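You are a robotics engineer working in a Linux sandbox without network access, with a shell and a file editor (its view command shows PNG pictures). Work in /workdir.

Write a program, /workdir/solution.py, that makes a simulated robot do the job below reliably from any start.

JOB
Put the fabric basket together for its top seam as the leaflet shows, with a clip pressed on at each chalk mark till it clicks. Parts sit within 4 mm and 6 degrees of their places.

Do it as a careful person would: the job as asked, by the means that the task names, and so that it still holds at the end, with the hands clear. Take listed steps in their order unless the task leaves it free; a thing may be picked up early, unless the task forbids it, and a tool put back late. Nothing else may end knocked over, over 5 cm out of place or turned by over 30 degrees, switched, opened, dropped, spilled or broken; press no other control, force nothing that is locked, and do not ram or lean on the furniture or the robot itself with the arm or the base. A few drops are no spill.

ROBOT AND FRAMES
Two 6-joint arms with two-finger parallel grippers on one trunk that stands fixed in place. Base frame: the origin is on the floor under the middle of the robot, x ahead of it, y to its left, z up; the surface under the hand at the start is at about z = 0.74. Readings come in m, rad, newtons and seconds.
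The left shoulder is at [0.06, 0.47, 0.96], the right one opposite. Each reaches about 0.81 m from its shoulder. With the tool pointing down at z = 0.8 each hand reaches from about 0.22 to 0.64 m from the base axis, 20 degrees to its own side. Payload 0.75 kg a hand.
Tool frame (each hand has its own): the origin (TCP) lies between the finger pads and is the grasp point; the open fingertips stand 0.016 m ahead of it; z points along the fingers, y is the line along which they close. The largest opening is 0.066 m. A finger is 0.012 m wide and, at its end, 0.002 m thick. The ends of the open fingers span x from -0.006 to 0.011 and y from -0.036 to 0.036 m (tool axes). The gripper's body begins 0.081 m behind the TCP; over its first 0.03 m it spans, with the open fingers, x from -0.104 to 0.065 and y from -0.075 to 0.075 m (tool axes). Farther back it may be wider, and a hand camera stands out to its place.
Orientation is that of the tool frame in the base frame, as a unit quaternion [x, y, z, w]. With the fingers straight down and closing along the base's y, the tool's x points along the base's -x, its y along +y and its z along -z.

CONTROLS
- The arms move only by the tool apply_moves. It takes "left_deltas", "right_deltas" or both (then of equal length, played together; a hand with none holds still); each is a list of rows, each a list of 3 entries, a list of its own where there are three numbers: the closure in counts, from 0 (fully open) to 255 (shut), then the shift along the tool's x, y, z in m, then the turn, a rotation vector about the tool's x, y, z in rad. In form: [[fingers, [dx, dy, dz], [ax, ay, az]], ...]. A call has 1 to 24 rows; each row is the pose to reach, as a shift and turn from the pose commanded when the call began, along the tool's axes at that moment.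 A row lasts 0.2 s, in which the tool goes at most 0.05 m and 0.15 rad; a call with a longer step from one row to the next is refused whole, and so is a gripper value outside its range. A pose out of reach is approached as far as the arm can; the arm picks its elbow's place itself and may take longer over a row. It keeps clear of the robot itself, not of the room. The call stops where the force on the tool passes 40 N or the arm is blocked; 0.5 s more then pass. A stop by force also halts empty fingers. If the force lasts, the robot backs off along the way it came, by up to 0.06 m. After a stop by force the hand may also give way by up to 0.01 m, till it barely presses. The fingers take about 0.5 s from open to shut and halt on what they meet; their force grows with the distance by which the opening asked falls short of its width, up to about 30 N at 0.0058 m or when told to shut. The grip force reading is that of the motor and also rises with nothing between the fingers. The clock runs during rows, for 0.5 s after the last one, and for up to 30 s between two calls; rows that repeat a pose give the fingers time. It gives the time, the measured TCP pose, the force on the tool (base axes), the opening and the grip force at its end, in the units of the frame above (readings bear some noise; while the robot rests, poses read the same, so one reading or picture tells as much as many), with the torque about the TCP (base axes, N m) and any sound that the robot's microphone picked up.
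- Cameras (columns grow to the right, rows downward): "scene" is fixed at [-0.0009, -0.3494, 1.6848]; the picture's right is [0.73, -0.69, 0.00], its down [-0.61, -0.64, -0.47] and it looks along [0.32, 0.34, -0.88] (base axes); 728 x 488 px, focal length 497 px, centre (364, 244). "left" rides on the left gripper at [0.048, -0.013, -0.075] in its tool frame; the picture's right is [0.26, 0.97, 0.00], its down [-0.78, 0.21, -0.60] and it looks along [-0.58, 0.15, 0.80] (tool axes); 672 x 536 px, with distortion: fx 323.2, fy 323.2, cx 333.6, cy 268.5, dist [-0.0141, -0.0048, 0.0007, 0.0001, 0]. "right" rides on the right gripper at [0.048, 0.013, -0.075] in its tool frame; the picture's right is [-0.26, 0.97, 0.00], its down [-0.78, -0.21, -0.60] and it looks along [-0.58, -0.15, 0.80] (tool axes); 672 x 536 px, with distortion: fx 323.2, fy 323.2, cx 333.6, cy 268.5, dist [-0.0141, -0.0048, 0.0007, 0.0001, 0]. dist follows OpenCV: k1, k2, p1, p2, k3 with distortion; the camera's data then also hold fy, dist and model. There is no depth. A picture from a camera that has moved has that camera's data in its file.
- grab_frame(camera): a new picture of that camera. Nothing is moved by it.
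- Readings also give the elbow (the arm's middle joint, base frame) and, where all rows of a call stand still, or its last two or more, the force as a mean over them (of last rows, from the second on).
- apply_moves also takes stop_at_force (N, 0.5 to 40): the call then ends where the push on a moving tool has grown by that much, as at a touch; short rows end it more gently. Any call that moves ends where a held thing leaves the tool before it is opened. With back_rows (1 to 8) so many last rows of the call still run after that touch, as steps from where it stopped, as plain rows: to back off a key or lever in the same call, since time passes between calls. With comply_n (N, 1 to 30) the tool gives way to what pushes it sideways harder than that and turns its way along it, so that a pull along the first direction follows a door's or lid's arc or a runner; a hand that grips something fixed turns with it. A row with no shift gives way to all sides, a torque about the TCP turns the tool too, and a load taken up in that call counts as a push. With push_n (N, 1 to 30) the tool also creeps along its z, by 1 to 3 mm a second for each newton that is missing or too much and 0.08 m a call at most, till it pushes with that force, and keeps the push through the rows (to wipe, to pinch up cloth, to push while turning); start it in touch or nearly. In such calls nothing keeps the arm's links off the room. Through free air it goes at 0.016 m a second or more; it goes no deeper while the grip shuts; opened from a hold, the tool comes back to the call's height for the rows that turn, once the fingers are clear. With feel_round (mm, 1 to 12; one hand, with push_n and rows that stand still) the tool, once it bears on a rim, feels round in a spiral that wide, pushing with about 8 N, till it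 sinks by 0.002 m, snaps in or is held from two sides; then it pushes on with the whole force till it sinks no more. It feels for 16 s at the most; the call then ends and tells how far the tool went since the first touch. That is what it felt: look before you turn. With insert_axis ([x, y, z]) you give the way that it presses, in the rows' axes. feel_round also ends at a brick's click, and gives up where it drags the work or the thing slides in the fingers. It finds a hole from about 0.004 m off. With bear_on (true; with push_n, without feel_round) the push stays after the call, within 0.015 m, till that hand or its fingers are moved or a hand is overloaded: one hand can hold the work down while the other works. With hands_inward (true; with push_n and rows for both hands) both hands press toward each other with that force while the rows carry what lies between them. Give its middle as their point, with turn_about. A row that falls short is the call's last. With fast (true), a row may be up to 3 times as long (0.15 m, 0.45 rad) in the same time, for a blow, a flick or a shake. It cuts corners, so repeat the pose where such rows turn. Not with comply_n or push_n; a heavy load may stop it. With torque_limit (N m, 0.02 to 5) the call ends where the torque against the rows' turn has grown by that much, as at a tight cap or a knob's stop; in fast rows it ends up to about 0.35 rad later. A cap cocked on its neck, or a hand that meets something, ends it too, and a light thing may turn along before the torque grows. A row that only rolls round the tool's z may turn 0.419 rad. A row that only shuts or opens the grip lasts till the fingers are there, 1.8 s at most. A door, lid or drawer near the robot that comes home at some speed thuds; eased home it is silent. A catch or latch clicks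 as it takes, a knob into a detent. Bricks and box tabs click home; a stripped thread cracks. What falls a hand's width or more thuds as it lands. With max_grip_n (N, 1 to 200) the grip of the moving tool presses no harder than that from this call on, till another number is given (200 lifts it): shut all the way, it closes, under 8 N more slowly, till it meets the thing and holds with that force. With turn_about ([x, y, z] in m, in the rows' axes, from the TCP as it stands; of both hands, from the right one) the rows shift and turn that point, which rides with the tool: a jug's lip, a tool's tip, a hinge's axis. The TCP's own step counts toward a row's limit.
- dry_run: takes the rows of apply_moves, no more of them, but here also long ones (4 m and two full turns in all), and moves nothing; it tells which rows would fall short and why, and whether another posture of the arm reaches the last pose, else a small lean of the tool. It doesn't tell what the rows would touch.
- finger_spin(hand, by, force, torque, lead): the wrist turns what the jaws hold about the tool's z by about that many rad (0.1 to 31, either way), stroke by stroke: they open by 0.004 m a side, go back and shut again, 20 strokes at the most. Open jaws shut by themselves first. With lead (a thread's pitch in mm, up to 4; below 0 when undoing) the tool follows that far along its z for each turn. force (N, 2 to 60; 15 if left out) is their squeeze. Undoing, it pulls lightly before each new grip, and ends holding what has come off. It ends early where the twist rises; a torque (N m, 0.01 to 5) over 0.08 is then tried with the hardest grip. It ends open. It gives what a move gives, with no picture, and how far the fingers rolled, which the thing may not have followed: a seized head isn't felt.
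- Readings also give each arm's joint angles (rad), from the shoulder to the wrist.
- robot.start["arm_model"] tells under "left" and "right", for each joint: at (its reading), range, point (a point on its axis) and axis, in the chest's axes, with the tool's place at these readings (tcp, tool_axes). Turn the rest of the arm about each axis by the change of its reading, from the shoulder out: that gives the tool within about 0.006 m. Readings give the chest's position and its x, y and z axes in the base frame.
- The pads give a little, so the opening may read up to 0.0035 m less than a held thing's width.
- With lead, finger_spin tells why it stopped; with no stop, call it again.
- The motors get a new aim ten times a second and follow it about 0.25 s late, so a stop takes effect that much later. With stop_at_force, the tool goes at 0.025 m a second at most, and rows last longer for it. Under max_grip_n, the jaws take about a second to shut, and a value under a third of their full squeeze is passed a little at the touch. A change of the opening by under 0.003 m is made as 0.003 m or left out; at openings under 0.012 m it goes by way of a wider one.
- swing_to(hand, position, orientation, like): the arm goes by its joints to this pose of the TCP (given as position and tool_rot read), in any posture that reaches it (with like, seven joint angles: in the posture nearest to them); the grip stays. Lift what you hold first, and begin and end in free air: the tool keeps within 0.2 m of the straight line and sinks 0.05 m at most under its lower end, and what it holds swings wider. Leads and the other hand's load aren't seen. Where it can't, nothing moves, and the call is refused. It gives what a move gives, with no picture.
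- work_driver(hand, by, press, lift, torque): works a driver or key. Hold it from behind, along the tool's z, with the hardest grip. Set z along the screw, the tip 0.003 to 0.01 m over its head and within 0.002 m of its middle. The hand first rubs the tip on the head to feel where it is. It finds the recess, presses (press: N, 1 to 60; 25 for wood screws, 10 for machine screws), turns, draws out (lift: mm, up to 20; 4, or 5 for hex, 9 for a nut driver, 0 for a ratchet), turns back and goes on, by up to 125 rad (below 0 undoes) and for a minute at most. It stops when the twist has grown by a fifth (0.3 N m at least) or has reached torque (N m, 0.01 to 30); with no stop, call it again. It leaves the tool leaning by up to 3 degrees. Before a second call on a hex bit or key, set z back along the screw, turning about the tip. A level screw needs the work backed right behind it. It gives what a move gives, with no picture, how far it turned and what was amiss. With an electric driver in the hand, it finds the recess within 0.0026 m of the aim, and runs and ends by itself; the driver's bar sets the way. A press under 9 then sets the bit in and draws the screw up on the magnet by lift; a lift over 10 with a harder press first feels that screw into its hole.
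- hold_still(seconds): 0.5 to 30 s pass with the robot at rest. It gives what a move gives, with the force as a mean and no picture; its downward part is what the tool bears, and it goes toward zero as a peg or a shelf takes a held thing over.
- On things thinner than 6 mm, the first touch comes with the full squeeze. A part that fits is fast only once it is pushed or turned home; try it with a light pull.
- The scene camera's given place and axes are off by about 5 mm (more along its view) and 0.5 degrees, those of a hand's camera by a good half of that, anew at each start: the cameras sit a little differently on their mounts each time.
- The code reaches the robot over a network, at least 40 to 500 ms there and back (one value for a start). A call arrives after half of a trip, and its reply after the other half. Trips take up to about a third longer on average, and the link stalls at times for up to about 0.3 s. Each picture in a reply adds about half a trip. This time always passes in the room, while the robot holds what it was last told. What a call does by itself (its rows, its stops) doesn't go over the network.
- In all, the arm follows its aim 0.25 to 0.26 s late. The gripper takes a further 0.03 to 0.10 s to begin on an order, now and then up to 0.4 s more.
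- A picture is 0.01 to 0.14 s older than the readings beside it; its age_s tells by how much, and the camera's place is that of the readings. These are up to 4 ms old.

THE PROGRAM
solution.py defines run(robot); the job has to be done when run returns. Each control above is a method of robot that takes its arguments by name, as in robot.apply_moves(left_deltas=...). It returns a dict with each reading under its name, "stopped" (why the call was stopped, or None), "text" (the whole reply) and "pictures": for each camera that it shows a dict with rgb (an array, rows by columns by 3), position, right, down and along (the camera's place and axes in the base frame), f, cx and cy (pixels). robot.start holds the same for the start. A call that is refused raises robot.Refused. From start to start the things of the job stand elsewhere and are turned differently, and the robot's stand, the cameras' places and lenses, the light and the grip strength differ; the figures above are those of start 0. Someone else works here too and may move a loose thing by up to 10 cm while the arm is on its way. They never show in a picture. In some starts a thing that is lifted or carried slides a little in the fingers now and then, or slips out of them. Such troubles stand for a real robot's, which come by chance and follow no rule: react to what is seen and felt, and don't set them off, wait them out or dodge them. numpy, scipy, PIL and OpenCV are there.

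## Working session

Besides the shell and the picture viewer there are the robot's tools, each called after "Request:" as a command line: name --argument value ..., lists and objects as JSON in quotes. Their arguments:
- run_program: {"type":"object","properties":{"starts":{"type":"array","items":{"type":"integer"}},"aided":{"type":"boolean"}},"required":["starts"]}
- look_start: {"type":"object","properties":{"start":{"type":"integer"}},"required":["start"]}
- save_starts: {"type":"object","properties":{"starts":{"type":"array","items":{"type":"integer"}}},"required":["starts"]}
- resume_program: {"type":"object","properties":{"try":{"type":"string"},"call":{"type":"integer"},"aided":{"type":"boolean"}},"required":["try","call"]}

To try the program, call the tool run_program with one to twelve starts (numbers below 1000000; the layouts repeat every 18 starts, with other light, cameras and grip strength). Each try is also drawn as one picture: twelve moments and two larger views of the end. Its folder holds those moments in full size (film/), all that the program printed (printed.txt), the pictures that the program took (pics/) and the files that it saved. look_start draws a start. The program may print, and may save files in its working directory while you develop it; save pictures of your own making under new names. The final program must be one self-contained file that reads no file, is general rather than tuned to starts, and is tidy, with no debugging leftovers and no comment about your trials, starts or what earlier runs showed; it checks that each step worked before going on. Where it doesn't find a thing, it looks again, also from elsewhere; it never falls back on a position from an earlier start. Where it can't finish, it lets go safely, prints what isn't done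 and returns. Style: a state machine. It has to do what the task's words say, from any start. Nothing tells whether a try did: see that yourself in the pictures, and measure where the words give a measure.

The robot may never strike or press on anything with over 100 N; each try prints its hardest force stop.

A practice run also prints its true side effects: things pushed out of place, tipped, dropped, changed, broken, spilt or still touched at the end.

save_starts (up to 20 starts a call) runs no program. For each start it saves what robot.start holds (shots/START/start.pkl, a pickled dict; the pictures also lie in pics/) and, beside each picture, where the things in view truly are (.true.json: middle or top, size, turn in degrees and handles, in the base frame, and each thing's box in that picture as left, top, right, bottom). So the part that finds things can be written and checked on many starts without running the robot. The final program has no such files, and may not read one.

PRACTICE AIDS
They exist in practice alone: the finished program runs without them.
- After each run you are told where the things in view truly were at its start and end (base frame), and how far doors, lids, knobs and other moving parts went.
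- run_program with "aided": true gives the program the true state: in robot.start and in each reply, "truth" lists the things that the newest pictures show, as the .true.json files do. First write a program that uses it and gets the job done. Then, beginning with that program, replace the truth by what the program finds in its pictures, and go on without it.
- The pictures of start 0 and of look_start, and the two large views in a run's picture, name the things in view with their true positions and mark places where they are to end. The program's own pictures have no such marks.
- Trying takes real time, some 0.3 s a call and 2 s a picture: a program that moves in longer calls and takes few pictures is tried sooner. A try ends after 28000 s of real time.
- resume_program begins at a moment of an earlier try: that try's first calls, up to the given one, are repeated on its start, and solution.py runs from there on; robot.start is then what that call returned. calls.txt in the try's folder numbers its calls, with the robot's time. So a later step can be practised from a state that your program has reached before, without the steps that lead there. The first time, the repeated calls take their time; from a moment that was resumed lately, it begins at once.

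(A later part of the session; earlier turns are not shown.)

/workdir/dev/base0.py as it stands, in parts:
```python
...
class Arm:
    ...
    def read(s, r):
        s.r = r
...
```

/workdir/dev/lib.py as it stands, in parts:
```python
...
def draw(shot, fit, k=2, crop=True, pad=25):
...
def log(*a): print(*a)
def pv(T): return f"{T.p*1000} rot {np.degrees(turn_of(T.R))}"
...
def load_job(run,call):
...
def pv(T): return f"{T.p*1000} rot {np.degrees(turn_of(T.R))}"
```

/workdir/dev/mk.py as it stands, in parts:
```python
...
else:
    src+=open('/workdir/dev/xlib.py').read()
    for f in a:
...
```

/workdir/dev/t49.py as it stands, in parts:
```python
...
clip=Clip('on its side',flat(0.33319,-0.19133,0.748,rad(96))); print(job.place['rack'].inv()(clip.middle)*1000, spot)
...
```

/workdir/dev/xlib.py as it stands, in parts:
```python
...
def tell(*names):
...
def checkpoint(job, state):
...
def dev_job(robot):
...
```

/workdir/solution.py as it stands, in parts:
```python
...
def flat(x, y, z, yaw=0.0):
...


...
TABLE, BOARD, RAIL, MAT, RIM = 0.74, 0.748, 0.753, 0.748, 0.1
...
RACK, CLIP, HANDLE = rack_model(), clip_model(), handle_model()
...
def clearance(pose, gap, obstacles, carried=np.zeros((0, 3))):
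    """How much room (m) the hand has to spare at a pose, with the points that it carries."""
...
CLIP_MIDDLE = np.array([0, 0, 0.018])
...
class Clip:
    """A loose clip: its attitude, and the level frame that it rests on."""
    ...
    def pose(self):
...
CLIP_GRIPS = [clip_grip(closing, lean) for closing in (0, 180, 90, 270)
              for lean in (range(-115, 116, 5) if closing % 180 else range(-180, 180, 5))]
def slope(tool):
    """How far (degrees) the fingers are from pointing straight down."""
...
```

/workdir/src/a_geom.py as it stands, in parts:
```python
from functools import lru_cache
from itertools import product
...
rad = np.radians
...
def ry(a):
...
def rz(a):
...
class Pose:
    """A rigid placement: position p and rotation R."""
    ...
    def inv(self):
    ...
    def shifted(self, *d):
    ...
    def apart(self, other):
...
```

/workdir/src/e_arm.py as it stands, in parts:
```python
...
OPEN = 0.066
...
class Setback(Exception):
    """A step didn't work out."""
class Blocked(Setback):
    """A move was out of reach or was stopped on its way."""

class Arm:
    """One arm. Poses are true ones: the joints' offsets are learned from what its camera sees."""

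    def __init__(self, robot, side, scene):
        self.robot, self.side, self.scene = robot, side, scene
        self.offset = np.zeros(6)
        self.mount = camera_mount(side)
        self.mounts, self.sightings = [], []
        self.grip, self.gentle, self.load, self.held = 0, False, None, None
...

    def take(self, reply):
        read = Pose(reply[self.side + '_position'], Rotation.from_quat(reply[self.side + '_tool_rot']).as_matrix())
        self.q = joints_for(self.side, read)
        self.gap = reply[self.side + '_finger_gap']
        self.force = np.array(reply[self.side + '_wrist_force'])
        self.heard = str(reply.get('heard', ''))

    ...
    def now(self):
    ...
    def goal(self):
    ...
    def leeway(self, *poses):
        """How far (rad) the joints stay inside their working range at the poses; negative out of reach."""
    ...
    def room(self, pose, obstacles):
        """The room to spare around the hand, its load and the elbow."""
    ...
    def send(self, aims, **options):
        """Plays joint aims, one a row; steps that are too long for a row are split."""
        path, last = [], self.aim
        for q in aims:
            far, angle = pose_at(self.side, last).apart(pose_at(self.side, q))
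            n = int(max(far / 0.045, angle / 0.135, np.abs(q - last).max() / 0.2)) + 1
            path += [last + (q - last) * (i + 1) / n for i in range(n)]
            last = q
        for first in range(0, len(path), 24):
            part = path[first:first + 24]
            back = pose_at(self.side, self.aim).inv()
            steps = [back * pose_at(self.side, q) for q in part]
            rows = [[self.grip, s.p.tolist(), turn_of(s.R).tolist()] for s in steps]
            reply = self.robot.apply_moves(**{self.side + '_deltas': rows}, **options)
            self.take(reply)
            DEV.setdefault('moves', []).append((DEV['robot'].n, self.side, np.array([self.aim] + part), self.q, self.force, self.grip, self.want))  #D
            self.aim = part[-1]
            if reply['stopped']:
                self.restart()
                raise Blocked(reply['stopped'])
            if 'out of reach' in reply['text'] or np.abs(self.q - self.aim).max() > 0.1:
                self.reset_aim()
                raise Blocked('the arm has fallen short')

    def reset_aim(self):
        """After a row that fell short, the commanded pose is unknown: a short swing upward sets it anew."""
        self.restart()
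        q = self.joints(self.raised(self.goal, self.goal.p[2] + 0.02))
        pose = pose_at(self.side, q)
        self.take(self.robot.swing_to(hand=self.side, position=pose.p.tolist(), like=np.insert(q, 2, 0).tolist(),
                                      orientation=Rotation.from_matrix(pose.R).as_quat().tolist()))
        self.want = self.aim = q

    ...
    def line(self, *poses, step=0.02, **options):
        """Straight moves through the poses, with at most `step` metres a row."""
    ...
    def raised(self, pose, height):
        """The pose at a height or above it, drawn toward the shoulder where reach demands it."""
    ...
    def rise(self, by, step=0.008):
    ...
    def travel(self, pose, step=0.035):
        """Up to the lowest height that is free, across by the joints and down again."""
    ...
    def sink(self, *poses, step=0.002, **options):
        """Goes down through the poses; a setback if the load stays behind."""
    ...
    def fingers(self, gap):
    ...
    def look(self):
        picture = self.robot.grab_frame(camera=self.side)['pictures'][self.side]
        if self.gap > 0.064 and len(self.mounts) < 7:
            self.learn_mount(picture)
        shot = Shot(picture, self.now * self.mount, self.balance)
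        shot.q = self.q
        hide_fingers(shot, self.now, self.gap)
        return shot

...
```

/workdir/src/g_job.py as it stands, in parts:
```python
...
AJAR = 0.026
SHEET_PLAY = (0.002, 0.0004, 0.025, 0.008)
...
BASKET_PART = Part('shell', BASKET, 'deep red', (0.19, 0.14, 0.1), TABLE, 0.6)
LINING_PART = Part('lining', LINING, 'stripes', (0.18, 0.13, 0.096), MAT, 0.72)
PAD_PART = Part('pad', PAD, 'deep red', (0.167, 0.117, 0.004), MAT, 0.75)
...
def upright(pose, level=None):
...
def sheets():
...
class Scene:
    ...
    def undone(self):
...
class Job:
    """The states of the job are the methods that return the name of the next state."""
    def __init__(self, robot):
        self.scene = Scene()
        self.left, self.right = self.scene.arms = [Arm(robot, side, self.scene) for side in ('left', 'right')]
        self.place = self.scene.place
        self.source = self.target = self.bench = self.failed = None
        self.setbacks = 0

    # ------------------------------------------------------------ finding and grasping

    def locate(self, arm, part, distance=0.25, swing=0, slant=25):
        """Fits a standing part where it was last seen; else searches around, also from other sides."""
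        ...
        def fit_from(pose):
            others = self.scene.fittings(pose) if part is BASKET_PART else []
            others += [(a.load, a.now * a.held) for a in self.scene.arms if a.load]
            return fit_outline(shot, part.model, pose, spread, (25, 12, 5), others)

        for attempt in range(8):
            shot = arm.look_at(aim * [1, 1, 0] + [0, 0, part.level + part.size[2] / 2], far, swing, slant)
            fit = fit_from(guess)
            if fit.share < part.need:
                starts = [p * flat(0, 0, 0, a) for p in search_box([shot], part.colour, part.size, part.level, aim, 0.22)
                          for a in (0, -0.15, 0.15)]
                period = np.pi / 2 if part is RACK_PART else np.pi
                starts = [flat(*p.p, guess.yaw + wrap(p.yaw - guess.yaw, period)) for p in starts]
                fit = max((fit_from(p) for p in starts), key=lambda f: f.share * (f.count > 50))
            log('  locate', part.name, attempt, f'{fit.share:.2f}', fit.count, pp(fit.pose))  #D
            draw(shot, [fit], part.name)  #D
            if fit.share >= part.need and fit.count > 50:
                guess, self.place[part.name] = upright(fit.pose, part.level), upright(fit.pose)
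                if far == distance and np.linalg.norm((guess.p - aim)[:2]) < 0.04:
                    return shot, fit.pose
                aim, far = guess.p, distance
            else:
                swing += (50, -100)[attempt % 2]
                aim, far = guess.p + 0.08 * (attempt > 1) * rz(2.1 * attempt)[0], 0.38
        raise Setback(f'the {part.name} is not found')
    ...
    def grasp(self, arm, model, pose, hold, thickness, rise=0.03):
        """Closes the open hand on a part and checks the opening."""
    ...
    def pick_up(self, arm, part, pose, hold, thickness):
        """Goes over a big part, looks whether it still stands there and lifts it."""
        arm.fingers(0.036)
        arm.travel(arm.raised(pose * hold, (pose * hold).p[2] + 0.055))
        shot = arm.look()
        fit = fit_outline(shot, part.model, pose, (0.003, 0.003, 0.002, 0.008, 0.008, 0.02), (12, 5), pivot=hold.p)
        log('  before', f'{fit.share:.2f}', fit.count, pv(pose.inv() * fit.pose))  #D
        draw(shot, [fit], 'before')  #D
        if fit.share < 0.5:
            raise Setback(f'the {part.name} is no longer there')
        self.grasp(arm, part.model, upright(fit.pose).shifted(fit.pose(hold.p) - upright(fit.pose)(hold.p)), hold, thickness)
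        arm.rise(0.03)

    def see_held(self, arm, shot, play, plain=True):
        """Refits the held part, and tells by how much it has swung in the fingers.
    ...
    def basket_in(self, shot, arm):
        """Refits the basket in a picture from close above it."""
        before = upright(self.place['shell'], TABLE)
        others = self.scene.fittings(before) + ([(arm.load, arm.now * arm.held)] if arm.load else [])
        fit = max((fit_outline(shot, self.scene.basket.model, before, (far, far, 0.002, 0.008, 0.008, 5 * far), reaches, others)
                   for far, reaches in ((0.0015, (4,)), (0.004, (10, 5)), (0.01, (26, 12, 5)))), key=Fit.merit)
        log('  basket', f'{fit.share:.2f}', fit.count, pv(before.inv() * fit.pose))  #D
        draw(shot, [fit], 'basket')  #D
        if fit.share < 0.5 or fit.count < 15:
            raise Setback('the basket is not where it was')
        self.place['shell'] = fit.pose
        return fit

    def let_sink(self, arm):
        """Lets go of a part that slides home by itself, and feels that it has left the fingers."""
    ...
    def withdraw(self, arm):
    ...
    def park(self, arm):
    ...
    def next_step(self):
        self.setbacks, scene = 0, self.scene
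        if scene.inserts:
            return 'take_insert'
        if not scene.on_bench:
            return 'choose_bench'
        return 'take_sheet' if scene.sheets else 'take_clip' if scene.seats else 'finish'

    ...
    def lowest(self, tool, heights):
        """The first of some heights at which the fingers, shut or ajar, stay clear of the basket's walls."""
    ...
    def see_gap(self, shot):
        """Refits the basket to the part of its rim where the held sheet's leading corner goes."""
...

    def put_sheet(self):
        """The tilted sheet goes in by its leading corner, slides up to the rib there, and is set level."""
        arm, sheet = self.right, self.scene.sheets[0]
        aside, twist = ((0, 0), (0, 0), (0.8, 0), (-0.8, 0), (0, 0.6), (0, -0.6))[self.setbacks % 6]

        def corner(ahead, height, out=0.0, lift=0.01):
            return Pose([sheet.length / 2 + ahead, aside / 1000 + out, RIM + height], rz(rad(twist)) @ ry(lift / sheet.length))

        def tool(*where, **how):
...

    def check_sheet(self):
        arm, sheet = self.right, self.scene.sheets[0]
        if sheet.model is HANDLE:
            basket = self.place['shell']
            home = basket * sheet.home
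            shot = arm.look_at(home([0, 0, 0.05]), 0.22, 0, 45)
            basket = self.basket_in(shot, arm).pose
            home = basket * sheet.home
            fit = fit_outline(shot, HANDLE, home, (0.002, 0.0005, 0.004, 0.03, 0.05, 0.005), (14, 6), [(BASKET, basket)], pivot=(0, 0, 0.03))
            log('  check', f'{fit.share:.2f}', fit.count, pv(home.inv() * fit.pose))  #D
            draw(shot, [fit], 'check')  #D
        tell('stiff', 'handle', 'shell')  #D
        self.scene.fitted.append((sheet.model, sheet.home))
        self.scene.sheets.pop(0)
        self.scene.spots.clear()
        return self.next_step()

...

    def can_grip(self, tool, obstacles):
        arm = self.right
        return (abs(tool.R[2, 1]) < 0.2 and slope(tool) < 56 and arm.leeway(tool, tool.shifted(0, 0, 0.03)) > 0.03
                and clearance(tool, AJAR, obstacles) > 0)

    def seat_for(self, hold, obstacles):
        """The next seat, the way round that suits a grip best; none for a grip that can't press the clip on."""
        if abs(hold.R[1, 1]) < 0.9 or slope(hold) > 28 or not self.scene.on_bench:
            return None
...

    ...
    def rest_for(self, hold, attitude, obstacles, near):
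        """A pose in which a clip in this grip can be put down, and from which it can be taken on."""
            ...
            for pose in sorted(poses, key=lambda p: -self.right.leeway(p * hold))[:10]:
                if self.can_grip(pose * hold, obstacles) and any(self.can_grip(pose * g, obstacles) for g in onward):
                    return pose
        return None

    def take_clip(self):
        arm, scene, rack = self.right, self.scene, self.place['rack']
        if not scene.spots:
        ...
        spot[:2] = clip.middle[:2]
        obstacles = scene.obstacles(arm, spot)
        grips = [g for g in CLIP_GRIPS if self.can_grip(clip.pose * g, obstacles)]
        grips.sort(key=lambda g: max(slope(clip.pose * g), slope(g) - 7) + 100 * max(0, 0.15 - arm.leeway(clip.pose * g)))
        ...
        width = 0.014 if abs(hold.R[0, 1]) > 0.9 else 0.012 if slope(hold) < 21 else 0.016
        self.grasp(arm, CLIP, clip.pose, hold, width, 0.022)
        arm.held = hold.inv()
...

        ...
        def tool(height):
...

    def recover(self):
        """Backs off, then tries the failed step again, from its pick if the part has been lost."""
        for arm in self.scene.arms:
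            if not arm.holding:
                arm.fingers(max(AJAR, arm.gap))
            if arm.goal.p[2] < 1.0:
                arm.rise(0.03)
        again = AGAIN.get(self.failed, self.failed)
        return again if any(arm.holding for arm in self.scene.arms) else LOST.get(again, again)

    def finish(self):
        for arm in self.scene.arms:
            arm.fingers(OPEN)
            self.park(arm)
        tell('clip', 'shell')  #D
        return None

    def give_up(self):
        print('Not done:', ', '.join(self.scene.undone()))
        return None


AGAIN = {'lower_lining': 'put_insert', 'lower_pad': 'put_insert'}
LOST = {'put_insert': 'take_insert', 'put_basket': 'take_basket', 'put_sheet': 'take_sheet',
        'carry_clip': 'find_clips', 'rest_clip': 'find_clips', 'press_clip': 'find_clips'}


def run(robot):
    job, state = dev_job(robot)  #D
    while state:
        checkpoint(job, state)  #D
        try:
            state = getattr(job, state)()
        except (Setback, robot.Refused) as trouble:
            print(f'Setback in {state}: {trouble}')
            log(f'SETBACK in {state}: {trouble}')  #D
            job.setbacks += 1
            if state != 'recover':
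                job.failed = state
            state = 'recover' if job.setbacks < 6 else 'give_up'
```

```bash
cd /workdir && cat src/b_vision.py
```

```text
# ---------------------------------------------------------------- pictures

def ramp(x, low, high):
    return np.clip((x - low) / (high - low), 0, 1)


class Shot:
    """A picture with its camera model and soft colour classes."""

    def __init__(self, picture, camera=None, balance=(1, 1, 1)):
        self.rgb = picture['rgb'] * np.array(balance, np.float32)
        self.h, self.w = self.rgb.shape[:2]
        u, _, v = np.linalg.svd(np.column_stack([picture[k] for k in ('right', 'down', 'along')]))
        self.read = Pose(picture['position'], u @ v)
        self.camera = camera or self.read
        self.f = np.array([picture['f'], picture.get('fy', picture['f'])])
        self.c = np.array([picture['cx'], picture['cy']]) - 0.5
        self.dist = np.array(picture.get('dist', np.zeros(5)), float)
        self.free = np.ones((self.h, self.w), np.float32)
        self.maps = {}

    def distort(self, x):
        k1, k2, p1, p2, k3 = self.dist
        a, b = x[..., 0], x[..., 1]
        r2 = np.minimum(a * a + b * b, 4.0)
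        k = 1 + r2 * (k1 + r2 * (k2 + r2 * k3))
        return np.stack([a * k + 2 * p1 * a * b + p2 * (r2 + 2 * a * a),
                         b * k + p1 * (r2 + 2 * b * b) + 2 * p2 * a * b], -1)

    def project(self, points):
        x = (points - self.camera.p) @ self.camera.R
        return self.distort(x[..., :2] / np.maximum(x[..., 2:], 1e-3)) * self.f + self.c

    def rays(self, pixels):
        seen = (np.asarray(pixels, float) - self.c) / self.f
        x = seen.copy()
        for _ in range(4):
            x += seen - self.distort(x)
        return unit(np.concatenate([x, np.ones_like(x[..., :1])], -1) @ self.camera.R.T)

    def on_level(self, pixels, z):
        d = self.rays(pixels)
        return self.camera.p + d * (z - self.camera.p[2]) / np.minimum(d[..., 2:], -1e-3)

    def sample(self, image, pixels):
        at = np.asarray(pixels, np.float32)
        rows = at.reshape(-1, at.shape[-2] if at.ndim > 2 else 1, 2)
        got = cv2.remap(image, rows, None, cv2.INTER_LINEAR, borderMode=cv2.BORDER_CONSTANT)
        return got.reshape(at.shape[:-1] + image.shape[2:])

    def uncovered(self, things):
        """The part of the picture that neither the fingers nor some things hide."""
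        free = self.free.copy()
        for model, pose in things:
            for at in np.clip(self.project(pose(model.corners)), -2000, 2000):
                cv2.fillConvexPoly(free, cv2.convexHull(np.round(at).astype(np.int32)), 0)
        return free

    def colour(self, name):
        if name not in self.maps:
            r, g, b = cv2.split(cv2.GaussianBlur(self.rgb, (0, 0), 0.7))
            top = np.maximum(np.maximum(r, g), b) + 8
            if name == 'red':
                m = ramp((r - g) / top, 0.16, 0.3) * ramp((g - b) / np.maximum(r - b, 1), 0.5, 0.3)
            elif name == 'deep red':
                m = self.colour('red') * ramp((r - g) / top, 0.15, 0.45)
            elif name == 'green':
                m = ramp((g - r) / top, 0.02, 0.2) * ramp((g - b) / top, 0.06, 0.17)
            elif name == 'stripes':
                level = np.log(r + 15)
                slope = np.hypot(cv2.Sobel(level, -1, 1, 0), cv2.Sobel(level, -1, 0, 1))
                busy = cv2.medianBlur(np.clip(400 * slope, 0, 255).astype(np.uint8), 11)
                m = ramp(busy, 32.0, 70.0) * ramp(cv2.GaussianBlur((r - b) / top, (0, 0), 2), 0.27, 0.17)
            elif name == 'felt':
                m = ramp((r - b) / top, 0.2, 0.05) * ramp(g / np.percentile(g[self.free > 0], 70), 0.85, 0.65)
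            elif name == 'cool':
                m = ramp((r - g) / top, 0.4, 0.0)
            elif name == 'warm':
                m = ramp((r - b) / top, 0.0, 0.4)
            elif name == 'grey':
                m = ramp((top - 8 - np.minimum(np.minimum(r, g), b)) / top, 0.35, 0.12)
            elif name == 'light':
                m = np.log(g + 12) / 1.2
            self.maps[name] = m.astype(np.float32)
        return self.maps[name]


CORNERS = np.array([[x, y, z] for x in (-0.5, 0.5) for y in (-0.5, 0.5) for z in (0, 1)])
BOX_EDGES = np.array([(a, b) for a in range(8) for b in range(a) if a ^ b in (1, 2, 4)])


class Model:
    """A rigid thing made of blocks (given in mm), with the outline samples that a camera may see of it."""

    def __init__(self, spacing=4.0):
        self.spacing = spacing
        self.blocks, self.rows = [], []

    def block(self, low, high, kind, rounding=0.0, outline='xyz', margin=0.0, spacing=None, place=Pose()):
        low, high, r = np.minimum(low, high), np.maximum(low, high), rounding
        self.blocks.append((place((low + high) / 2) / 1000, (high - low) / 2000, place.R, kind))
        for axis in ['xyz'.index(a) for a in outline]:
            i, j = (axis + 1) % 3, (axis + 2) % 3
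            for si in (-1, 1):
                for sj in (-1, 1):
                    a = np.zeros(3)
                    a[i] = high[i] - r if si > 0 else low[i] + r
                    a[j] = high[j] - r if sj > 0 else low[j] + r
                    b = a.copy()
                    a[axis], b[axis] = low[axis] + r + margin, high[axis] - r - margin
                    self.edge(place(a), place(b), si * place.R[:, i], sj * place.R[:, j], r, kind, spacing)
        return self

    def edge(self, a, b, n1, n2, r, kind, spacing=None):
        """An edge between faces with the normals n1 and n2, rounded with radius r about a-b."""
        a, b = np.array(a, float), np.array(b, float)
        n = max(1, int(round(np.linalg.norm(b - a) / (spacing or self.spacing))))
        for s in (np.arange(n) + 0.5) / n:
            self.rows.append(((a + s * (b - a)) / 1000, unit(b - a), n1, n2, r / 1000, kind))

    def done(self):
        self.P, self.T, self.N1, self.N2, self.r, self.of = (np.array(c) for c in zip(*self.rows))
        self.middle, self.half, self.axes, self.kind = (np.array(c) for c in zip(*self.blocks))
        self.corners = self.middle[:, None] + ((2 * CORNERS - [0, 0, 1]) * self.half[:, None]) @ self.axes.transpose(0, 2, 1)
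        self.bounds = np.array([self.corners.min((0, 1)), self.corners.max((0, 1))])
        return self

    def hit(self, origin, d):
        """Distance to, and kind of, the first block along each ray."""
        start = np.einsum('bi,bij->bj', origin - self.middle, self.axes)
        way = (d @ self.axes).transpose(1, 0, 2)
        inv = 1 / np.where(np.abs(way) < 1e-9, 1e-9, way)
        t1, t2 = (-self.half - start) * inv, (self.half - start) * inv
        near, far = np.minimum(t1, t2).max(2), np.maximum(t1, t2).min(2)
        near = np.where((near < far) & (near > 0), near, np.inf)
        first = near.argmin(1)
        depth = near[np.arange(len(d)), first]
        return depth, np.where(np.isfinite(depth), self.kind[first], '')

    def depth_in(self, points):
        """How deep each point lies in the model; outside, minus its distance."""
        d = np.abs(((points[None] - self.middle[:, None]) @ self.axes)) - self.half[:, None]
        return -(np.linalg.norm(np.maximum(d, 0), axis=2) + np.minimum(d.max(2), 0)).min(0)


# What tells the inner side of an outline from its outer side: a colour class and its sign.
CONTRAST = {('red', ''): ('red', 1), ('red', 'cloth'): ('cool', -1), ('red', 'gap'): ('light', 1),
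            ('chalk', 'red'): ('cool', 1), ('cloth', ''): (None, 0), ('cloth', 'red'): ('cool', 1),
            ('cloth', 'gap'): ('light', 1), ('tab', 'red'): ('cool', 1), ('green', ''): ('green', 1),
            ('card', ''): (None, 0), ('card', 'red'): ('cool', 1), ('card', 'wood'): ('warm', -1),
            ('card', 'gap'): ('light', 1), ('card', 'felt'): ('light', 1),
            ('strap', ''): ('cool', -1), ('strap', 'red'): (None, 0), ('strap', 'wood'): ('red', 1),
            ('wood', 'felt'): ('warm', 1), ('felt', 'wood'): ('warm', -1)}


def outline(shot, model, pose, others=()):
    """The visible outline samples: model points, picture places, outward normals, contrasts."""
    eye = pose.inv()(shot.camera.p)
    view = unit(model.P - eye)
    rim = (view * model.N1).sum(1) * (view * model.N2).sum(1) < 0
    T, r, of = model.T[rim], model.r[rim], model.of[rim]
    out = unit(np.cross(T, view[rim]))
    out *= np.sign((out * (model.N1 + model.N2)[rim]).sum(1))[:, None]
    P = model.P[rim] + r[:, None] * out
    if len(P) == 0:
        return P, P[:, :2], P[:, :2], []
    at = shot.project(pose(P))
    along = shot.project(pose(P + 0.001 * T)) - at
    normal = unit(along[:, ::-1] * [1, -1])
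    normal *= np.sign((normal * (shot.project(pose(P + 0.001 * out)) - at)).sum(1))[:, None]
    depth = np.linalg.norm(P - eye, axis=1)
    keep = (shot.sample(shot.free, at) > 0.99) & (np.linalg.norm(along, axis=1) > 0.05 / depth)
    keep &= (pose(P) - shot.camera.p) @ shot.camera.R[:, 2] > 0.02
    P, of, at, normal, depth, out, r = (x[keep] for x in (P, of, at, normal, depth, out, r))
    sides = []
    for offset in (-0.0003 + 0 * r, 0.0004 + 0.42 * r + 0.002 * depth):
        rays = unit(pose(P + offset[:, None] * out) - shot.camera.p)
        best, kind = np.full(len(P), np.inf), np.full(len(P), '', 'U8')
        for thing, place in ((model, pose),) + tuple(others):
            t, k = thing.hit(place.inv()(shot.camera.p), rays @ place.R)
            kind, best = np.where(t < best, k, kind), np.minimum(t, best)
        sides.append((best, kind))
    (near, inner), (beside, outer) = sides
    rules = [CONTRAST.get((a, b), CONTRAST.get((a, '')) if a != b else None) for a, b in zip(of, outer)]
    keep = (inner == of) & (near > depth - 0.02) & (beside > depth - 0.004)
    keep &= np.array([x is not None for x in rules], bool)
    return P[keep], at[keep], normal[keep], [x for x, k in zip(rules, keep) if k]


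def edge_scores(shot, at, normal, rules, reach):
    """Along each sample's normal, in half pixels: the offsets, how well an edge fits there, and the colours."""
    s = np.arange(-reach - 3, reach + 3.25, 0.5)
    tangent = normal[:, ::-1] * [1, -1]
    lines = [at[:, None] + s[None, :, None] * normal[:, None] + k * tangent[:, None] for k in (-1, 0, 1)]
    rgb = sum(shot.sample(shot.rgb, x) for x in lines) / 3
    a, b = rgb[:, 5:-7], rgb[:, 7:-5]
    change = np.linalg.norm(b - a, axis=2) / (0.5 * (a + b).max(2) + 25)
    score = np.tanh(4 * change) + 0.3 * np.minimum(change, 1)
    for name in {r[0] for r in rules} - {None}:
        rows = np.array([r[0] == name for r in rules])
        sign = np.array([r[1] for r in rules])[rows, None]
        m = sum(shot.sample(shot.colour(name), x[rows]) for x in lines) / 3
        drop = sign * (m[:, 2:-10] + m[:, 4:-8] - m[:, 8:-4] - m[:, 10:-2]) / 2
        score[rows] = score[rows] * 0.6 * ramp(drop, -0.15, 0.3) + 0.5 * ramp(drop, 0, 0.9)
    return s[6:-6], score * (shot.sample(shot.free, lines[1])[:, 6:-6] > 0.99), rgb


def find_edges(shot, at, normal, rules, reach):
    """For each sample, the offset of the best edge along its normal, and how clear that edge is."""
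    s, score, rgb = edge_scores(shot, at, normal, rules, reach)
    best = (score * np.exp(-0.5 * (s / (1.2 * reach)) ** 2)).argmax(1)
    rows = np.arange(len(at))
    clear = score[rows, best] * (best > 0) * (best < len(s) - 1)
    window = rgb[rows[:, None], best[:, None] + np.arange(13)]
    across = unit(window[:, 9:12].mean(1) - window[:, 1:4].mean(1))
    slope = np.maximum((np.diff(window, axis=1) * across[:, None]).sum(2), 0) ** 2 + 1e-6
    place = (np.arange(12) - 5.5) / 2
    offset = np.zeros(len(at))
    for _ in range(3):
        weight = slope * np.exp(-0.5 * ((place - offset[:, None]) / 1.3) ** 2)
        offset = (weight * place).sum(1) / weight.sum(1)
    return s[best] + offset, clear


def best_shift(s, score, J, middle, spread):
    """The small move that puts the most samples on edges at once, by a narrowing random search."""
    chance = np.random.default_rng(0)
    cover = np.linalg.inv(J.T @ J / len(J) / (0.4 * s[-1]) ** 2 + np.diag(spread ** -2))
    x, rows = np.zeros(6), np.arange(len(J))
    for _ in range(9):
        tries = x + chance.standard_normal((500, 6)) @ np.linalg.cholesky(cover).T
        tries[0] = x
        blur = np.clip(0.35 * np.sqrt(((J @ cover) * J).sum(1).mean()), 0.5, 4)
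        wide = cv2.dilate(score, np.ones((1, 2 * int(blur) + 1)))
        soft = np.pad(cv2.GaussianBlur(wide, (0, 1), blur, sigmaY=0.1), ((0, 0), (1, 1)))
        cells = np.clip(np.round(2 * (tries @ J.T - s[0])).astype(int) + 1, 0, len(s) + 1)
        merit = 0.6 * soft[rows, cells].sum(1) - 0.5 * (((tries - middle) / spread) ** 2).sum(1)
        elite = tries[np.argsort(-merit)[:20]]
        x = 0.5 * (elite[0] + elite.mean(0))
        cover = 0.2 * cover + 0.8 * (elite - x).T @ (elite - x) / len(elite)
    return x


class Fit:
    """A fitted pose, with the share and number of the outline samples that lie on edges."""

    def __init__(self, pose, share=0.0, count=0):
        self.pose, self.share, self.count = pose, share, count

    def merit(self):
        """The samples that lie on edges, less twice those that don't."""
        return self.count * (3 - 2 / self.share) if self.count else -np.inf


def fit_outline(shot, model, pose, spread, reaches=(14, 6), others=(), anchor=None, pivot=(0, 0, 0)):
    """Moves a model until its outline lies on the picture's edges.

    spread: how far it may plausibly lie from the anchor, along (m) and about (rad) its own axes at the pivot.
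    reaches: the widths (pixels) of the searches before the fine fit.
    """
    centre, spread = Pose(pivot), np.array(spread, float)
    anchor = (anchor or pose) * centre
    result = Fit(pose)

    def slopes():
        now = shot.project(pose(P))
        ways = list(np.eye(3)) + [np.cross(e, P - centre.p) for e in np.eye(3)]
        off = (pose * centre).inv() * anchor
        return now, np.stack([((shot.project(pose(P + 1e-5 * d)) - now) * normal).sum(1) / 1e-5 for d in ways], 1), \
            np.r_[off.p, turn_of(off.R)]

    for stage, reach in enumerate(tuple(reaches) + (2.5, 2)):
        P, at, normal, rules = outline(shot, model, pose, others)
        if len(P) < 8:
            return Fit(pose)
        if stage < len(reaches):
            s, score, _ = edge_scores(shot, at, normal, rules, reach)
            x = best_shift(s, score.astype(np.float32), *slopes()[1:], spread)
            pose = pose * centre * Pose(x[:3], turn(x[3:])) * centre.inv()
            continue
        offset, clear = find_edges(shot, at, normal, rules, reach)
        goal = at + offset[:, None] * normal
        trust = ramp(clear, 0.1, 0.5)
        for width in (2.0, 1.3, 0.9, 0.7):
            now, J, middle = slopes()
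            miss = ((goal - now) * normal).sum(1)
            weight = trust / (1 + (miss / width) ** 2) ** 2 / (0.5 + width) ** 2
            x = np.linalg.solve(J.T @ (J * weight[:, None]) + np.diag(spread ** -2),
                                J.T @ (weight * miss) + middle / spread ** 2)
            pose = pose * centre * Pose(x[:3], turn(x[3:])) * centre.inv()
        good = (np.abs(miss) < 1.2) & (trust > 0.3)
        result = Fit(pose, good.mean(), int(good.sum()))
        result.debug = (now, goal, good, P, miss, normal)  #D
    return result


def box_sums(shot, images, size, places, level):
    """Sums of quarter-size images over the silhouettes of an upright box at many places (x, y, yaw), in m2."""
    c = CORNERS * size
    cos, sin = np.cos(places[:, 2:]), np.sin(places[:, 2:])
    corners = np.stack([places[:, :1] + cos * c[:, 0] - sin * c[:, 1], places[:, 1:2] + sin * c[:, 0] + cos * c[:, 1],
                        level + c[:, 2] + 0 * cos], -1)
    depth = (corners - shot.camera.p) @ shot.camera.R[:, 2]
    at = (shot.project(corners) / 4).astype(np.float32)
    h, w = images[0].shape
    top, bottom = np.clip(at[..., 1].min(1), 0, h - 0.01), np.clip(at[..., 1].max(1), 0, h - 0.01)
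    rows = top[:, None] + (bottom - top)[:, None] * np.linspace(0.04, 0.96, 12, dtype=np.float32)
    a, b = at[:, BOX_EDGES[:, 0], None], at[:, BOX_EDGES[:, 1], None]
    t = (rows[:, None] - a[..., 1]) / (b[..., 1] - a[..., 1] + 1e-4)
    x, crossed = a[..., 0] + t * (b[..., 0] - a[..., 0]), (t >= 0) & (t <= 1)
    left = np.clip(np.where(crossed, x, w).min(1), 0, w).round().astype(int)
    right = np.maximum(np.clip(np.where(crossed, x, 0).max(1), 0, w).round().astype(int), left)
    scale = (bottom - top) * (4 * depth.mean(1) / shot.f[0]) ** 2 * (depth.min(1) > 0.03)
    totals = [np.pad(image.cumsum(1), ((0, 0), (1, 0))) for image in images]
    return [(total[rows.astype(int), right] - total[rows.astype(int), left]).mean(1) * scale for total in totals]


def search_box(shots, colour, size, level, around, reach, count=3):
    """The likeliest places of an upright box of some colour, within reach of a point."""
    size, halo = np.array(size), np.array([0.04, 0.04, 0.03])
    images = [[cv2.resize(m, None, fx=0.25, fy=0.25, interpolation=cv2.INTER_AREA)
               for m in (shot.colour(colour) * shot.free, shot.free)] for shot in shots]

    def merit(places):
        total = 0
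        for shot, pair in zip(shots, images):
            inside, area = box_sums(shot, pair, size, places, level)
            wide, = box_sums(shot, pair[:1], size + halo, places, level - 0.015)
            total = total + inside - 0.4 * area - 0.5 * (wide - inside)
        return total

    def grid(xs, yaws):
        return np.stack(np.meshgrid(xs, xs, yaws), -1).reshape(-1, 3)

    places = grid(np.arange(-reach, reach + 0.01, 0.025), rad(np.arange(0, 180, 22.5))) + [around[0], around[1], 0]
    merits, found = merit(places), []
    for _ in range(count):
        best = places[merits.argmax()]
        merits[(np.hypot(*(places - best)[:, :2].T) < 0.06) & (np.abs(wrap(places[:, 2] - best[2], np.pi)) < 0.6)] = -1
        for step in (0.008, 0.003):
            near = best + grid(np.arange(-2, 3) * step, np.arange(-2, 3) * step * 15)
            best = near[merit(near).argmax()]
        found.append(flat(best[0], best[1], level, best[2]))
    return found


class Patch:
    """The part of a picture around a point, as evidence for a green thing: 1 for, -1 against, 0 where it may be hidden."""

    def __init__(self, shot, point, per_mm, others=()):
        self.shot, self.point, self.half = shot, point, int(50 * per_mm)
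        self.reach = int(27 * per_mm)
        distance = np.linalg.norm(point - shot.camera.p)
        self.step = shot.f[0] / ((point - shot.camera.p) @ shot.camera.R[:, 2]) / 1000 / per_mm
        self.centre = shot.project(point)
        cells = np.arange(-self.half, self.half + 1)
        at = self.centre + self.step * np.stack(np.meshgrid(cells, cells), -1)
        self.green, seen = shot.sample(shot.colour('green'), at), shot.sample(shot.free, at)
        rays = shot.rays(at[::3, ::3])
        for model, pose in others:
            depth, _ = model.hit(pose.inv()(shot.camera.p), rays.reshape(-1, 3) @ pose.R)
            level = shot.camera.p[2] + depth * rays[..., 2].ravel()
            hidden = ((depth < distance + 0.004) & (level > point[2] - 0.012)).reshape(rays.shape[:2])
            seen = seen * (1 - cv2.resize(cv2.dilate(hidden.astype(np.float32), np.ones((2, 2))), seen.shape))
        self.evidence = (self.green - (1 - self.green) * seen).astype(np.float32)
        self.area = per_mm ** -2

    def silhouette(self, model, pose, half):
        mask = np.zeros((2 * half + 1,) * 2, np.uint8)
        for at in (self.shot.project(pose(model.corners)) - self.centre) / self.step + half:
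            cv2.fillConvexPoly(mask, cv2.convexHull(np.round(8 * at).astype(np.int32)), 1, cv2.LINE_8, 3)
        return mask.astype(np.float32)

    def scores(self, model, poses, shifts, slack):
        """The evidence (mm2) inside the silhouette, for each pose and each shift of it; slack is in cells."""
        at = (self.shot.project(self.point + shifts) - self.centre) / self.step + self.half - self.reach
        sums = (cv2.matchTemplate(self.evidence, self.silhouette(model, pose, self.reach), cv2.TM_CCORR) for pose in poses)
        return self.area * np.array([self.shot.sample(cv2.dilate(s, np.ones((2 * slack + 1,) * 2)), at) for s in sums])

    def overlap(self, model, pose):
        """The share of the silhouette and of the green just around it on which both agree."""
        mask = self.silhouette(model, pose, self.half)
        near = cv2.dilate(mask, np.ones((self.reach // 3,) * 2))
        both = (mask * self.green).sum()
        return both / ((mask * np.abs(self.evidence)).sum() + ((near - mask) * self.green).sum() + 30 / self.area)


def best_match(patches, model, poses, shifts, slack=0, bonus=0.0):
    """The pose, shifted, whose silhouettes agree best with all patches, and its number."""
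    scores = sum(patch.scores(model, poses, shifts, slack) for patch in patches) + bonus
    i, j = np.unravel_index(scores.argmax(), scores.shape)
    return poses[i].shifted(shifts[j]), i


def lattice(reach, step, a=(1, 0, 0), b=(0, 1, 0)):
    s = np.arange(-reach, reach + step / 2, step)
    return (s[:, None, None] * a + s[None, :, None] * b).reshape(-1, 3)
```

```bash
cd /workdir && cp -r src /workdir/dev/src_ctx7 && python3 - <<'EOF'
import re
p='src/g_job.py'; s=open(p).read()
def rep(a,b,n=1):
    global s
    assert s.count(a)==n,(s.count(a),a)
    s=s.replace(a,b)
rep("""        self.setbacks = 0

    # ----""","""        self.setbacks = self.effort = 0

    # ----""")
rep("key=lambda f: f.share * (f.count > 50))","key=lambda f: f.share * (f.count > 90))")
rep("if fit.share >= part.need and fit.count > 50:","if fit.share >= part.need and fit.count > 90:")
rep("if fit.share < part.need:\n                starts","if fit.share < part.need or fit.count <= 90:\n                starts")
rep("raise Setback('the basket is not where it was')","raise Astray('the basket is not where it was')")
rep("self.setbacks, scene = 0, self.scene\n","scene, self.setbacks, self.effort = self.scene, 0, 0\n")

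a=s.index("    def put_sheet(self):"); b=s.index("    def check_sheet(self):")
s=s[:a]+'''    def over_gap(self, ahead, height, out=0.0, lift=0.01):
        """The tool pose that has the held sheet's leading corner at a place over its gap, and its other end lifted."""
        sheet = self.scene.sheets[0]
        aside, twist = ((0, 0), (0, 0), (0.8, 0), (-0.8, 0), (0, 0.6), (0, -0.6))[self.setbacks % 6]
        corner = Pose([sheet.length / 2 + ahead, aside / 1000 + out, RIM + height], rz(rad(twist)) @ ry(lift / sheet.length))
        return self.place['shell'] * self.target * corner * sheet.corner.inv() * self.right.held.inv()

    def off_gap(self):
        """How far the held sheet's leading corner lies to the side of where it should."""
        arm, corner = self.right, (self.right.held * self.scene.sheets[0].corner).p
        off = (self.over_gap(0, 0)(corner) - arm.now(corner)) @ (self.place['shell'] * self.target).R
        log('   miss', off * 1000)  #D
        return abs(off[1])

    def put_sheet(self):
        """Lines the tilted sheet's leading corner up over its gap."""
        arm, sheet = self.right, self.scene.sheets[0]

        def arrive(*where):
            across = np.diag([0.3, 1, 0.3]) @ (self.place['shell'] * self.target).R.T
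            arm.arrive(self.over_gap(*where), (arm.held * sheet.corner).p, 0.0004, across, 0.018, 4)
            return arm.look()

        arm.travel(self.over_gap(-0.003, 0.02, 0.04 * np.sign(self.target.inv().p[1])), 0.03)
        shot = arm.look()
        self.basket_in(shot, arm)
        self.see_held(arm, shot, SHEET_PLAY)
        shot = arrive(-0.003, 0.007, 0.011)
        self.see_held(arm, shot, SHEET_PLAY, False)
        self.see_gap(shot)
        for _ in range(3):
            self.see_gap(arrive(-0.003, 0.003))
            if self.off_gap() < 0.0006:
                break
        return 'lower_sheet'

    def lower_sheet(self):
        """The sheet goes in by its leading corner, slides up to the rib there, and is set level."""
        arm, sheet = self.right, self.scene.sheets[0]
        arm.sink(arm.goal.shifted(0, 0, -0.008), step=0.0015)
        arm.sink(self.over_gap(0.0015, -0.006), self.over_gap(0.0015, -0.02), step=0.0015)
        shot = arm.look()
        self.see_gap(shot)
        if self.see_held(arm, shot, SHEET_PLAY, False) > rad(2) or self.off_gap() > 0.003:
            raise Blocked(f'the {sheet.name} has missed its gap')
        depth = self.lowest(lambda d: self.over_gap(0, -d, lift=0), np.arange(RIM - sheet.level - 0.002, 0, -0.001))
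        arm.sink(self.over_gap(0, -0.022, lift=0), self.over_gap(0, -depth, lift=0), step=0.004, stop_at_force=14)
        if sheet.model is not HANDLE:
            self.let_sink(arm)
        arm.fingers(AJAR)
        self.withdraw(arm)
        return 'check_sheet'

'''+s[b:]
rep("""        tell('stiff', 'handle', 'shell')  #D
""","""        else: draw(arm.look(), [], 'after')  #D
        tell('stiff', 'handle', 'shell')  #D
""")

a=s.index("    def can_grip(self"); b=s.index("    def seat_for(self")
s=s[:a]+'''    def way_to(self, tool, obstacles, spare=0.0):
        """The pose, set off to a side if need be, from which the fingers can close on a clip; none without room."""
        if abs(tool.R[2, 1]) > 0.2 or slope(tool) > 56 or self.right.leeway(tool, tool.shifted(0, 0, 0.03)) < 0.03:
            return None
        return next((t for t in (tool * Pose([0, y, 0]) for y in (0, 0.003, -0.003)) if clearance(t, AJAR, obstacles) > spare), None)

'''+s[b:]
rep("if self.can_grip(pose * hold, obstacles) and any(self.can_grip(pose * g, obstacles) for g in onward):",
    "if self.way_to(pose * hold, obstacles, 0.002) and any(self.way_to(pose * g, obstacles, 0.002) for g in onward):")
a=s.index("        obstacles = scene.obstacles(arm, spot)\n"); b=s.index("        shot = arm.look()\n        clip = refine_clip")
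s=s[:a]+'''        hold, way = self.clip_plan(clip.pose, spot)
        log('  grip', pv(way), round(slope(clip.pose * hold)), round(slope(hold)))  #D
        arm.fingers(AJAR)
        arm.travel((clip.pose * way).shifted(0, 0, 0.028))
'''+s[b:]
rep("self.grasp(arm, CLIP, clip.pose, hold, width, 0.022)","self.grasp(arm, CLIP, clip.pose, way, width, 0.022)")
rep("    def take_clip(self):\n",'''    def clip_plan(self, pose, spot):
        """The grip that brings a loose clip nearest to being pressed on, and the pose from which the fingers close."""
        arm, obstacles = self.right, self.scene.obstacles(self.right, spot)
        for spare in (0, -0.003):
            ways = [(hold, self.way_to(pose * hold, obstacles, spare)) for hold in CLIP_GRIPS]
            plans = sorted(((hold, pose.inv() * way) for hold, way in ways if way), key=lambda plan: (
                max(slope(pose * plan[0]), slope(plan[0]) - 7) + 100 * max(0, 0.15 - arm.leeway(pose * plan[0]))
                + 4000 * plan[0].apart(plan[1])[0]))
            plan = next((p for p in plans if slope(p[0]) < 21 and self.seat_for(p[0], obstacles)), None)
            for attitude in ('upright', 'on its side', 'on a leg'):
                plan = plan or next((p for p in plans if self.rest_for(p[0], attitude, obstacles, spot)), None)
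            if plan:
                return plan
        raise Setback('there is no room to take this clip')

    def take_clip(self):
''')

a=s.index("    def recover(self):")
s=s[:a]+'''    def recover(self):
        """Backs off and notes where a lost part fell; then the failed step is tried again, from its pick if need be."""
        for arm in self.scene.arms:
            if arm.load and not arm.holding:
                self.note_fall(arm.load, arm.now * arm.held)
            if not arm.holding:
                arm.fingers(max(AJAR, arm.gap))
            if arm.goal.p[2] < 1.0:
                arm.rise(0.03)
        if not any(arm.holding for arm in self.scene.arms) and self.failed in LOST:
            return LOST[self.failed]
        self.failed = AGAIN.get(self.failed, self.failed)
        return 'find_basket' if self.failed in NEEDS_BASKET and (self.astray or self.setbacks % 3 == 0) else self.failed

    def note_fall(self, model, pose):
        if model is CLIP:
            self.scene.spots.insert(0, np.r_[pose(CLIP_MIDDLE)[:2], TABLE + 0.021])
        for part in (LINING_PART, PAD_PART, BASKET_PART):
            if model is part.model:
                self.place[part.name] = upright(pose, part.level)

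    def find_basket(self):
        self.park(self.left)
        self.locate(self.right, self.scene.basket, 0.3)
        if self.left.holding:
            self.park(self.right)
        return self.failed

    def finish(self):
        for arm in self.scene.arms:
            arm.fingers(OPEN)
            self.park(arm)
        tell('clip', 'shell')  #D

    def give_up(self):
        """Puts back what a hand still holds, and gets the hands clear."""
        print('Not done:', ', '.join(self.scene.undone()) or 'parking the hands')
        for arm in self.scene.arms:
            with suppress(Setback):
                if arm.holding:
                    arm.travel(arm.raised(self.source, self.source.p[2] + 0.04))
                    arm.line(self.source, step=0.004, stop_at_force=12)
            with suppress(Setback):
                arm.fingers(max(AJAR, arm.gap))
                self.withdraw(arm)
                self.park(arm)

    def advance(self, state):
        """Runs a state, and gives the next one."""
        self.effort += 1
        try:
            return getattr(self, state if self.setbacks < 9 and self.effort < 60 else 'give_up')()
        except Setback as trouble:
            print(f'Setback in {state}: {trouble}')
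            log(f'SETBACK in {state}: {trouble}')  #D
            self.setbacks, self.astray = self.setbacks + 1, isinstance(trouble, Astray)
            if state not in ('recover', 'find_basket'):
                self.failed = state
            return 'recover'


AGAIN = {'lower_lining': 'put_insert', 'lower_pad': 'put_insert', 'lower_sheet': 'put_sheet'}
LOST = {'put_insert': 'take_insert', 'lower_lining': 'check_insert', 'lower_pad': 'check_insert', 'put_basket': 'take_basket',
        'put_sheet': 'take_sheet', 'lower_sheet': 'check_sheet', 'carry_clip': 'take_clip', 'rest_clip': 'take_clip',
        'press_clip': 'take_clip'}
NEEDS_BASKET = ('put_insert', 'put_sheet', 'check_sheet', 'press_clip')


def run(robot):
    job, state = Job(robot), 'survey'
    job, state = dev_job(robot)  #D
    while state:
        checkpoint(job, state)  #D
        state = job.advance(state)
'''
rep("self.setbacks = self.effort = 0\n\n","self.setbacks = self.effort = 0\n        self.astray = False\n\n")
open(p,'w').write(s)

p='src/e_arm.py'; s=open(p).read()
rep('''class Arm:''','''class Astray(Setback):
    """The basket isn't seen where it stood."""


class Arm:''')
rep('''    def take(self, reply):''','''    def call(self, control, **arguments):
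        try:
            return getattr(self.robot, control)(**arguments)
        except self.robot.Refused as refusal:
            self.want = self.aim - self.bias
            raise Blocked(str(refusal)) from refusal

    def take(self, reply):''')
rep("reply = self.robot.apply_moves(**{","reply = self.call('apply_moves', **{")
rep('''self.take(self.robot.swing_to(hand=self.side, position=pose.p.tolist(), like=np.insert(q, 2, 0).tolist(),
                                      orientation''','''self.take(self.call('swing_to', hand=self.side, position=pose.p.tolist(), like=np.insert(q, 2, 0).tolist(),
                            orientation''')
rep("self.robot.grab_frame(camera=self.side)","self.call('grab_frame', camera=self.side)")
open(p,'w').write(s)
p='src/a_geom.py'; s=open(p).read()
rep("from functools","from contextlib import suppress\nfrom functools")
open(p,'w').write(s)
p='dev/mk.py'; s=open(p).read()
rep("    src+=open('/workdir/dev/xlib.py')","    src=src.replace(\"    job, state = Job(robot), 'survey'\\n\",'')\n    src+=open('/workdir/dev/xlib.py')")
open(p,'w').write(s)
EOF
python3 dev/mk.py; python3 -m pyflakes solution.py 2>&1 | head; cat dev/t49.py; grep -n "def load_job" -A14 dev/lib.py; nproc
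```

```text
1973 lines
python3.13: No module named pyflakes
exec(open('/workdir/dev/lib.py').read())
job=load_job('026_start0',409); arm=job.right; spot=job.scene.spots[0]
clip=Clip('on its side',flat(0.33319,-0.19133,0.748,rad(96))); print(job.place['rack'].inv()(clip.middle)*1000, spot)
ob=job.scene.obstacles(arm,spot)
for g in CLIP_GRIPS:
    t=clip.pose*g
    if abs(t.R[2,1])<0.2 and slope(t)<56 and round(slope(g))%10==0: print(round(slope(t)),round(slope(g)),f'{arm.leeway(t,t.shifted(0,0,0.03)):.2f}',[round(clearance(t,gap,ob)*1000,1) for gap in (0.026,0.02)], job.can_grip(t,ob) and job.rest_for(g,'upright',ob,spot) is not None)
92:def load_job(run,call):
93-    src=open('/workdir/dev/xlib.py').read(); a=src.index('def thaw'); b=src.index('def checkpoint'); DEV={'robot':None}
94-    g=globals(); g['DEV']=DEV; exec(src[a:b],g)
95-    j,state=pickle.load(open(sorted(glob.glob(f'/workdir/runs/{run}/c{call:04d}_*.ck'))[0],'rb')); job=thaw(j[0])
96-    job.scene=object.__new__(Scene); job.scene.__dict__.update(thaw(j[1])); job.scene.arms=[job.left,job.right]; job.left.scene=job.right.scene=job.scene; job.place=job.scene.place
97-    return job
98-def pv(T): return f"{T.p*1000} rot {np.degrees(turn_of(T.R))}"
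2
```

```bash
cd /workdir && cat > dev/names.py <<'EOF'
import ast, builtins, sys, symtable, re
src=open('/workdir/solution.py').read()
top=symtable.symtable(src,'s','exec'); defined={s.get_name() for s in top.get_symbols() if s.is_assigned() or s.is_imported() or s.is_namespace()}|set(dir(builtins))
def walk(t):
    for s in t.get_symbols():
        if s.is_global() and s.is_referenced() and s.get_name() not in defined: print('undefined',s.get_name(),'in',t.get_name())
    for c in t.get_children(): walk(c)
walk(top)
tree=ast.parse(src)
attrs={n.attr for n in ast.walk(tree) if isinstance(n,ast.Attribute) and isinstance(n.ctx,ast.Store)}|{n.name for n in ast.walk(tree) if isinstance(n,ast.FunctionDef)}
for n in ast.walk(tree):
    if isinstance(n,ast.Attribute) and isinstance(n.value,ast.Name) and n.value.id in('self','arm','scene','sheet','insert','shot','fit','clip') and n.attr not in attrs: print('attr?',n.value.id,n.attr,n.lineno)
for n in ast.walk(tree):
    names=[n.name] if isinstance(n,(ast.FunctionDef,ast.ClassDef)) else [n.id] if isinstance(n,ast.Name) and isinstance(n.ctx,ast.Store) and n.id.isupper() else [n.attr] if isinstance(n,ast.Attribute) and isinstance(n.ctx,ast.Store) else []
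    for k in names:
        if len(re.findall(r'\b'+k+r'\b',src))<2: print('unused',k)
EOF
python3 dev/names.py; cat > dev/t50.py <<'EOF'
exec(open('/workdir/dev/lib.py').read())
import time
job=load_job('026_start0',409); arm=job.right; spot=job.scene.spots[0]
clip=Clip('on its side',flat(0.33319,-0.19133,0.748,rad(96)))
t=time.time(); hold,way=job.clip_plan(clip.pose,spot); print(pv(hold),pv(way),slope(hold),slope(clip.pose*hold),time.time()-t)
ob=job.scene.obstacles(arm,spot)
t=time.time(); r=job.rest_for(hold,'upright',ob,spot); print(r and pv(r),time.time()-t)
EOF
python3 dev/t50.py
```

```text
attr? shot __dict__ 1937
unused run
unused __mul__
unused __call__
unused __getattr__Traceback (most recent call last):
  File "/workdir/dev/t50.py", line 5, in <module>
    t=time.time(); hold,way=job.clip_plan(clip.pose,spot); print(pv(hold),pv(way),slope(hold),slope(clip.pose*hold),time.time()-t)
                            ~~~~~~~~~~~~~^^^^^^^^^^^^^^^^
  File "/workdir/src/g_job.py", line 610, in clip_plan
    raise Setback('there is no room to take this clip')
Setback: there is no room to take this clip
```

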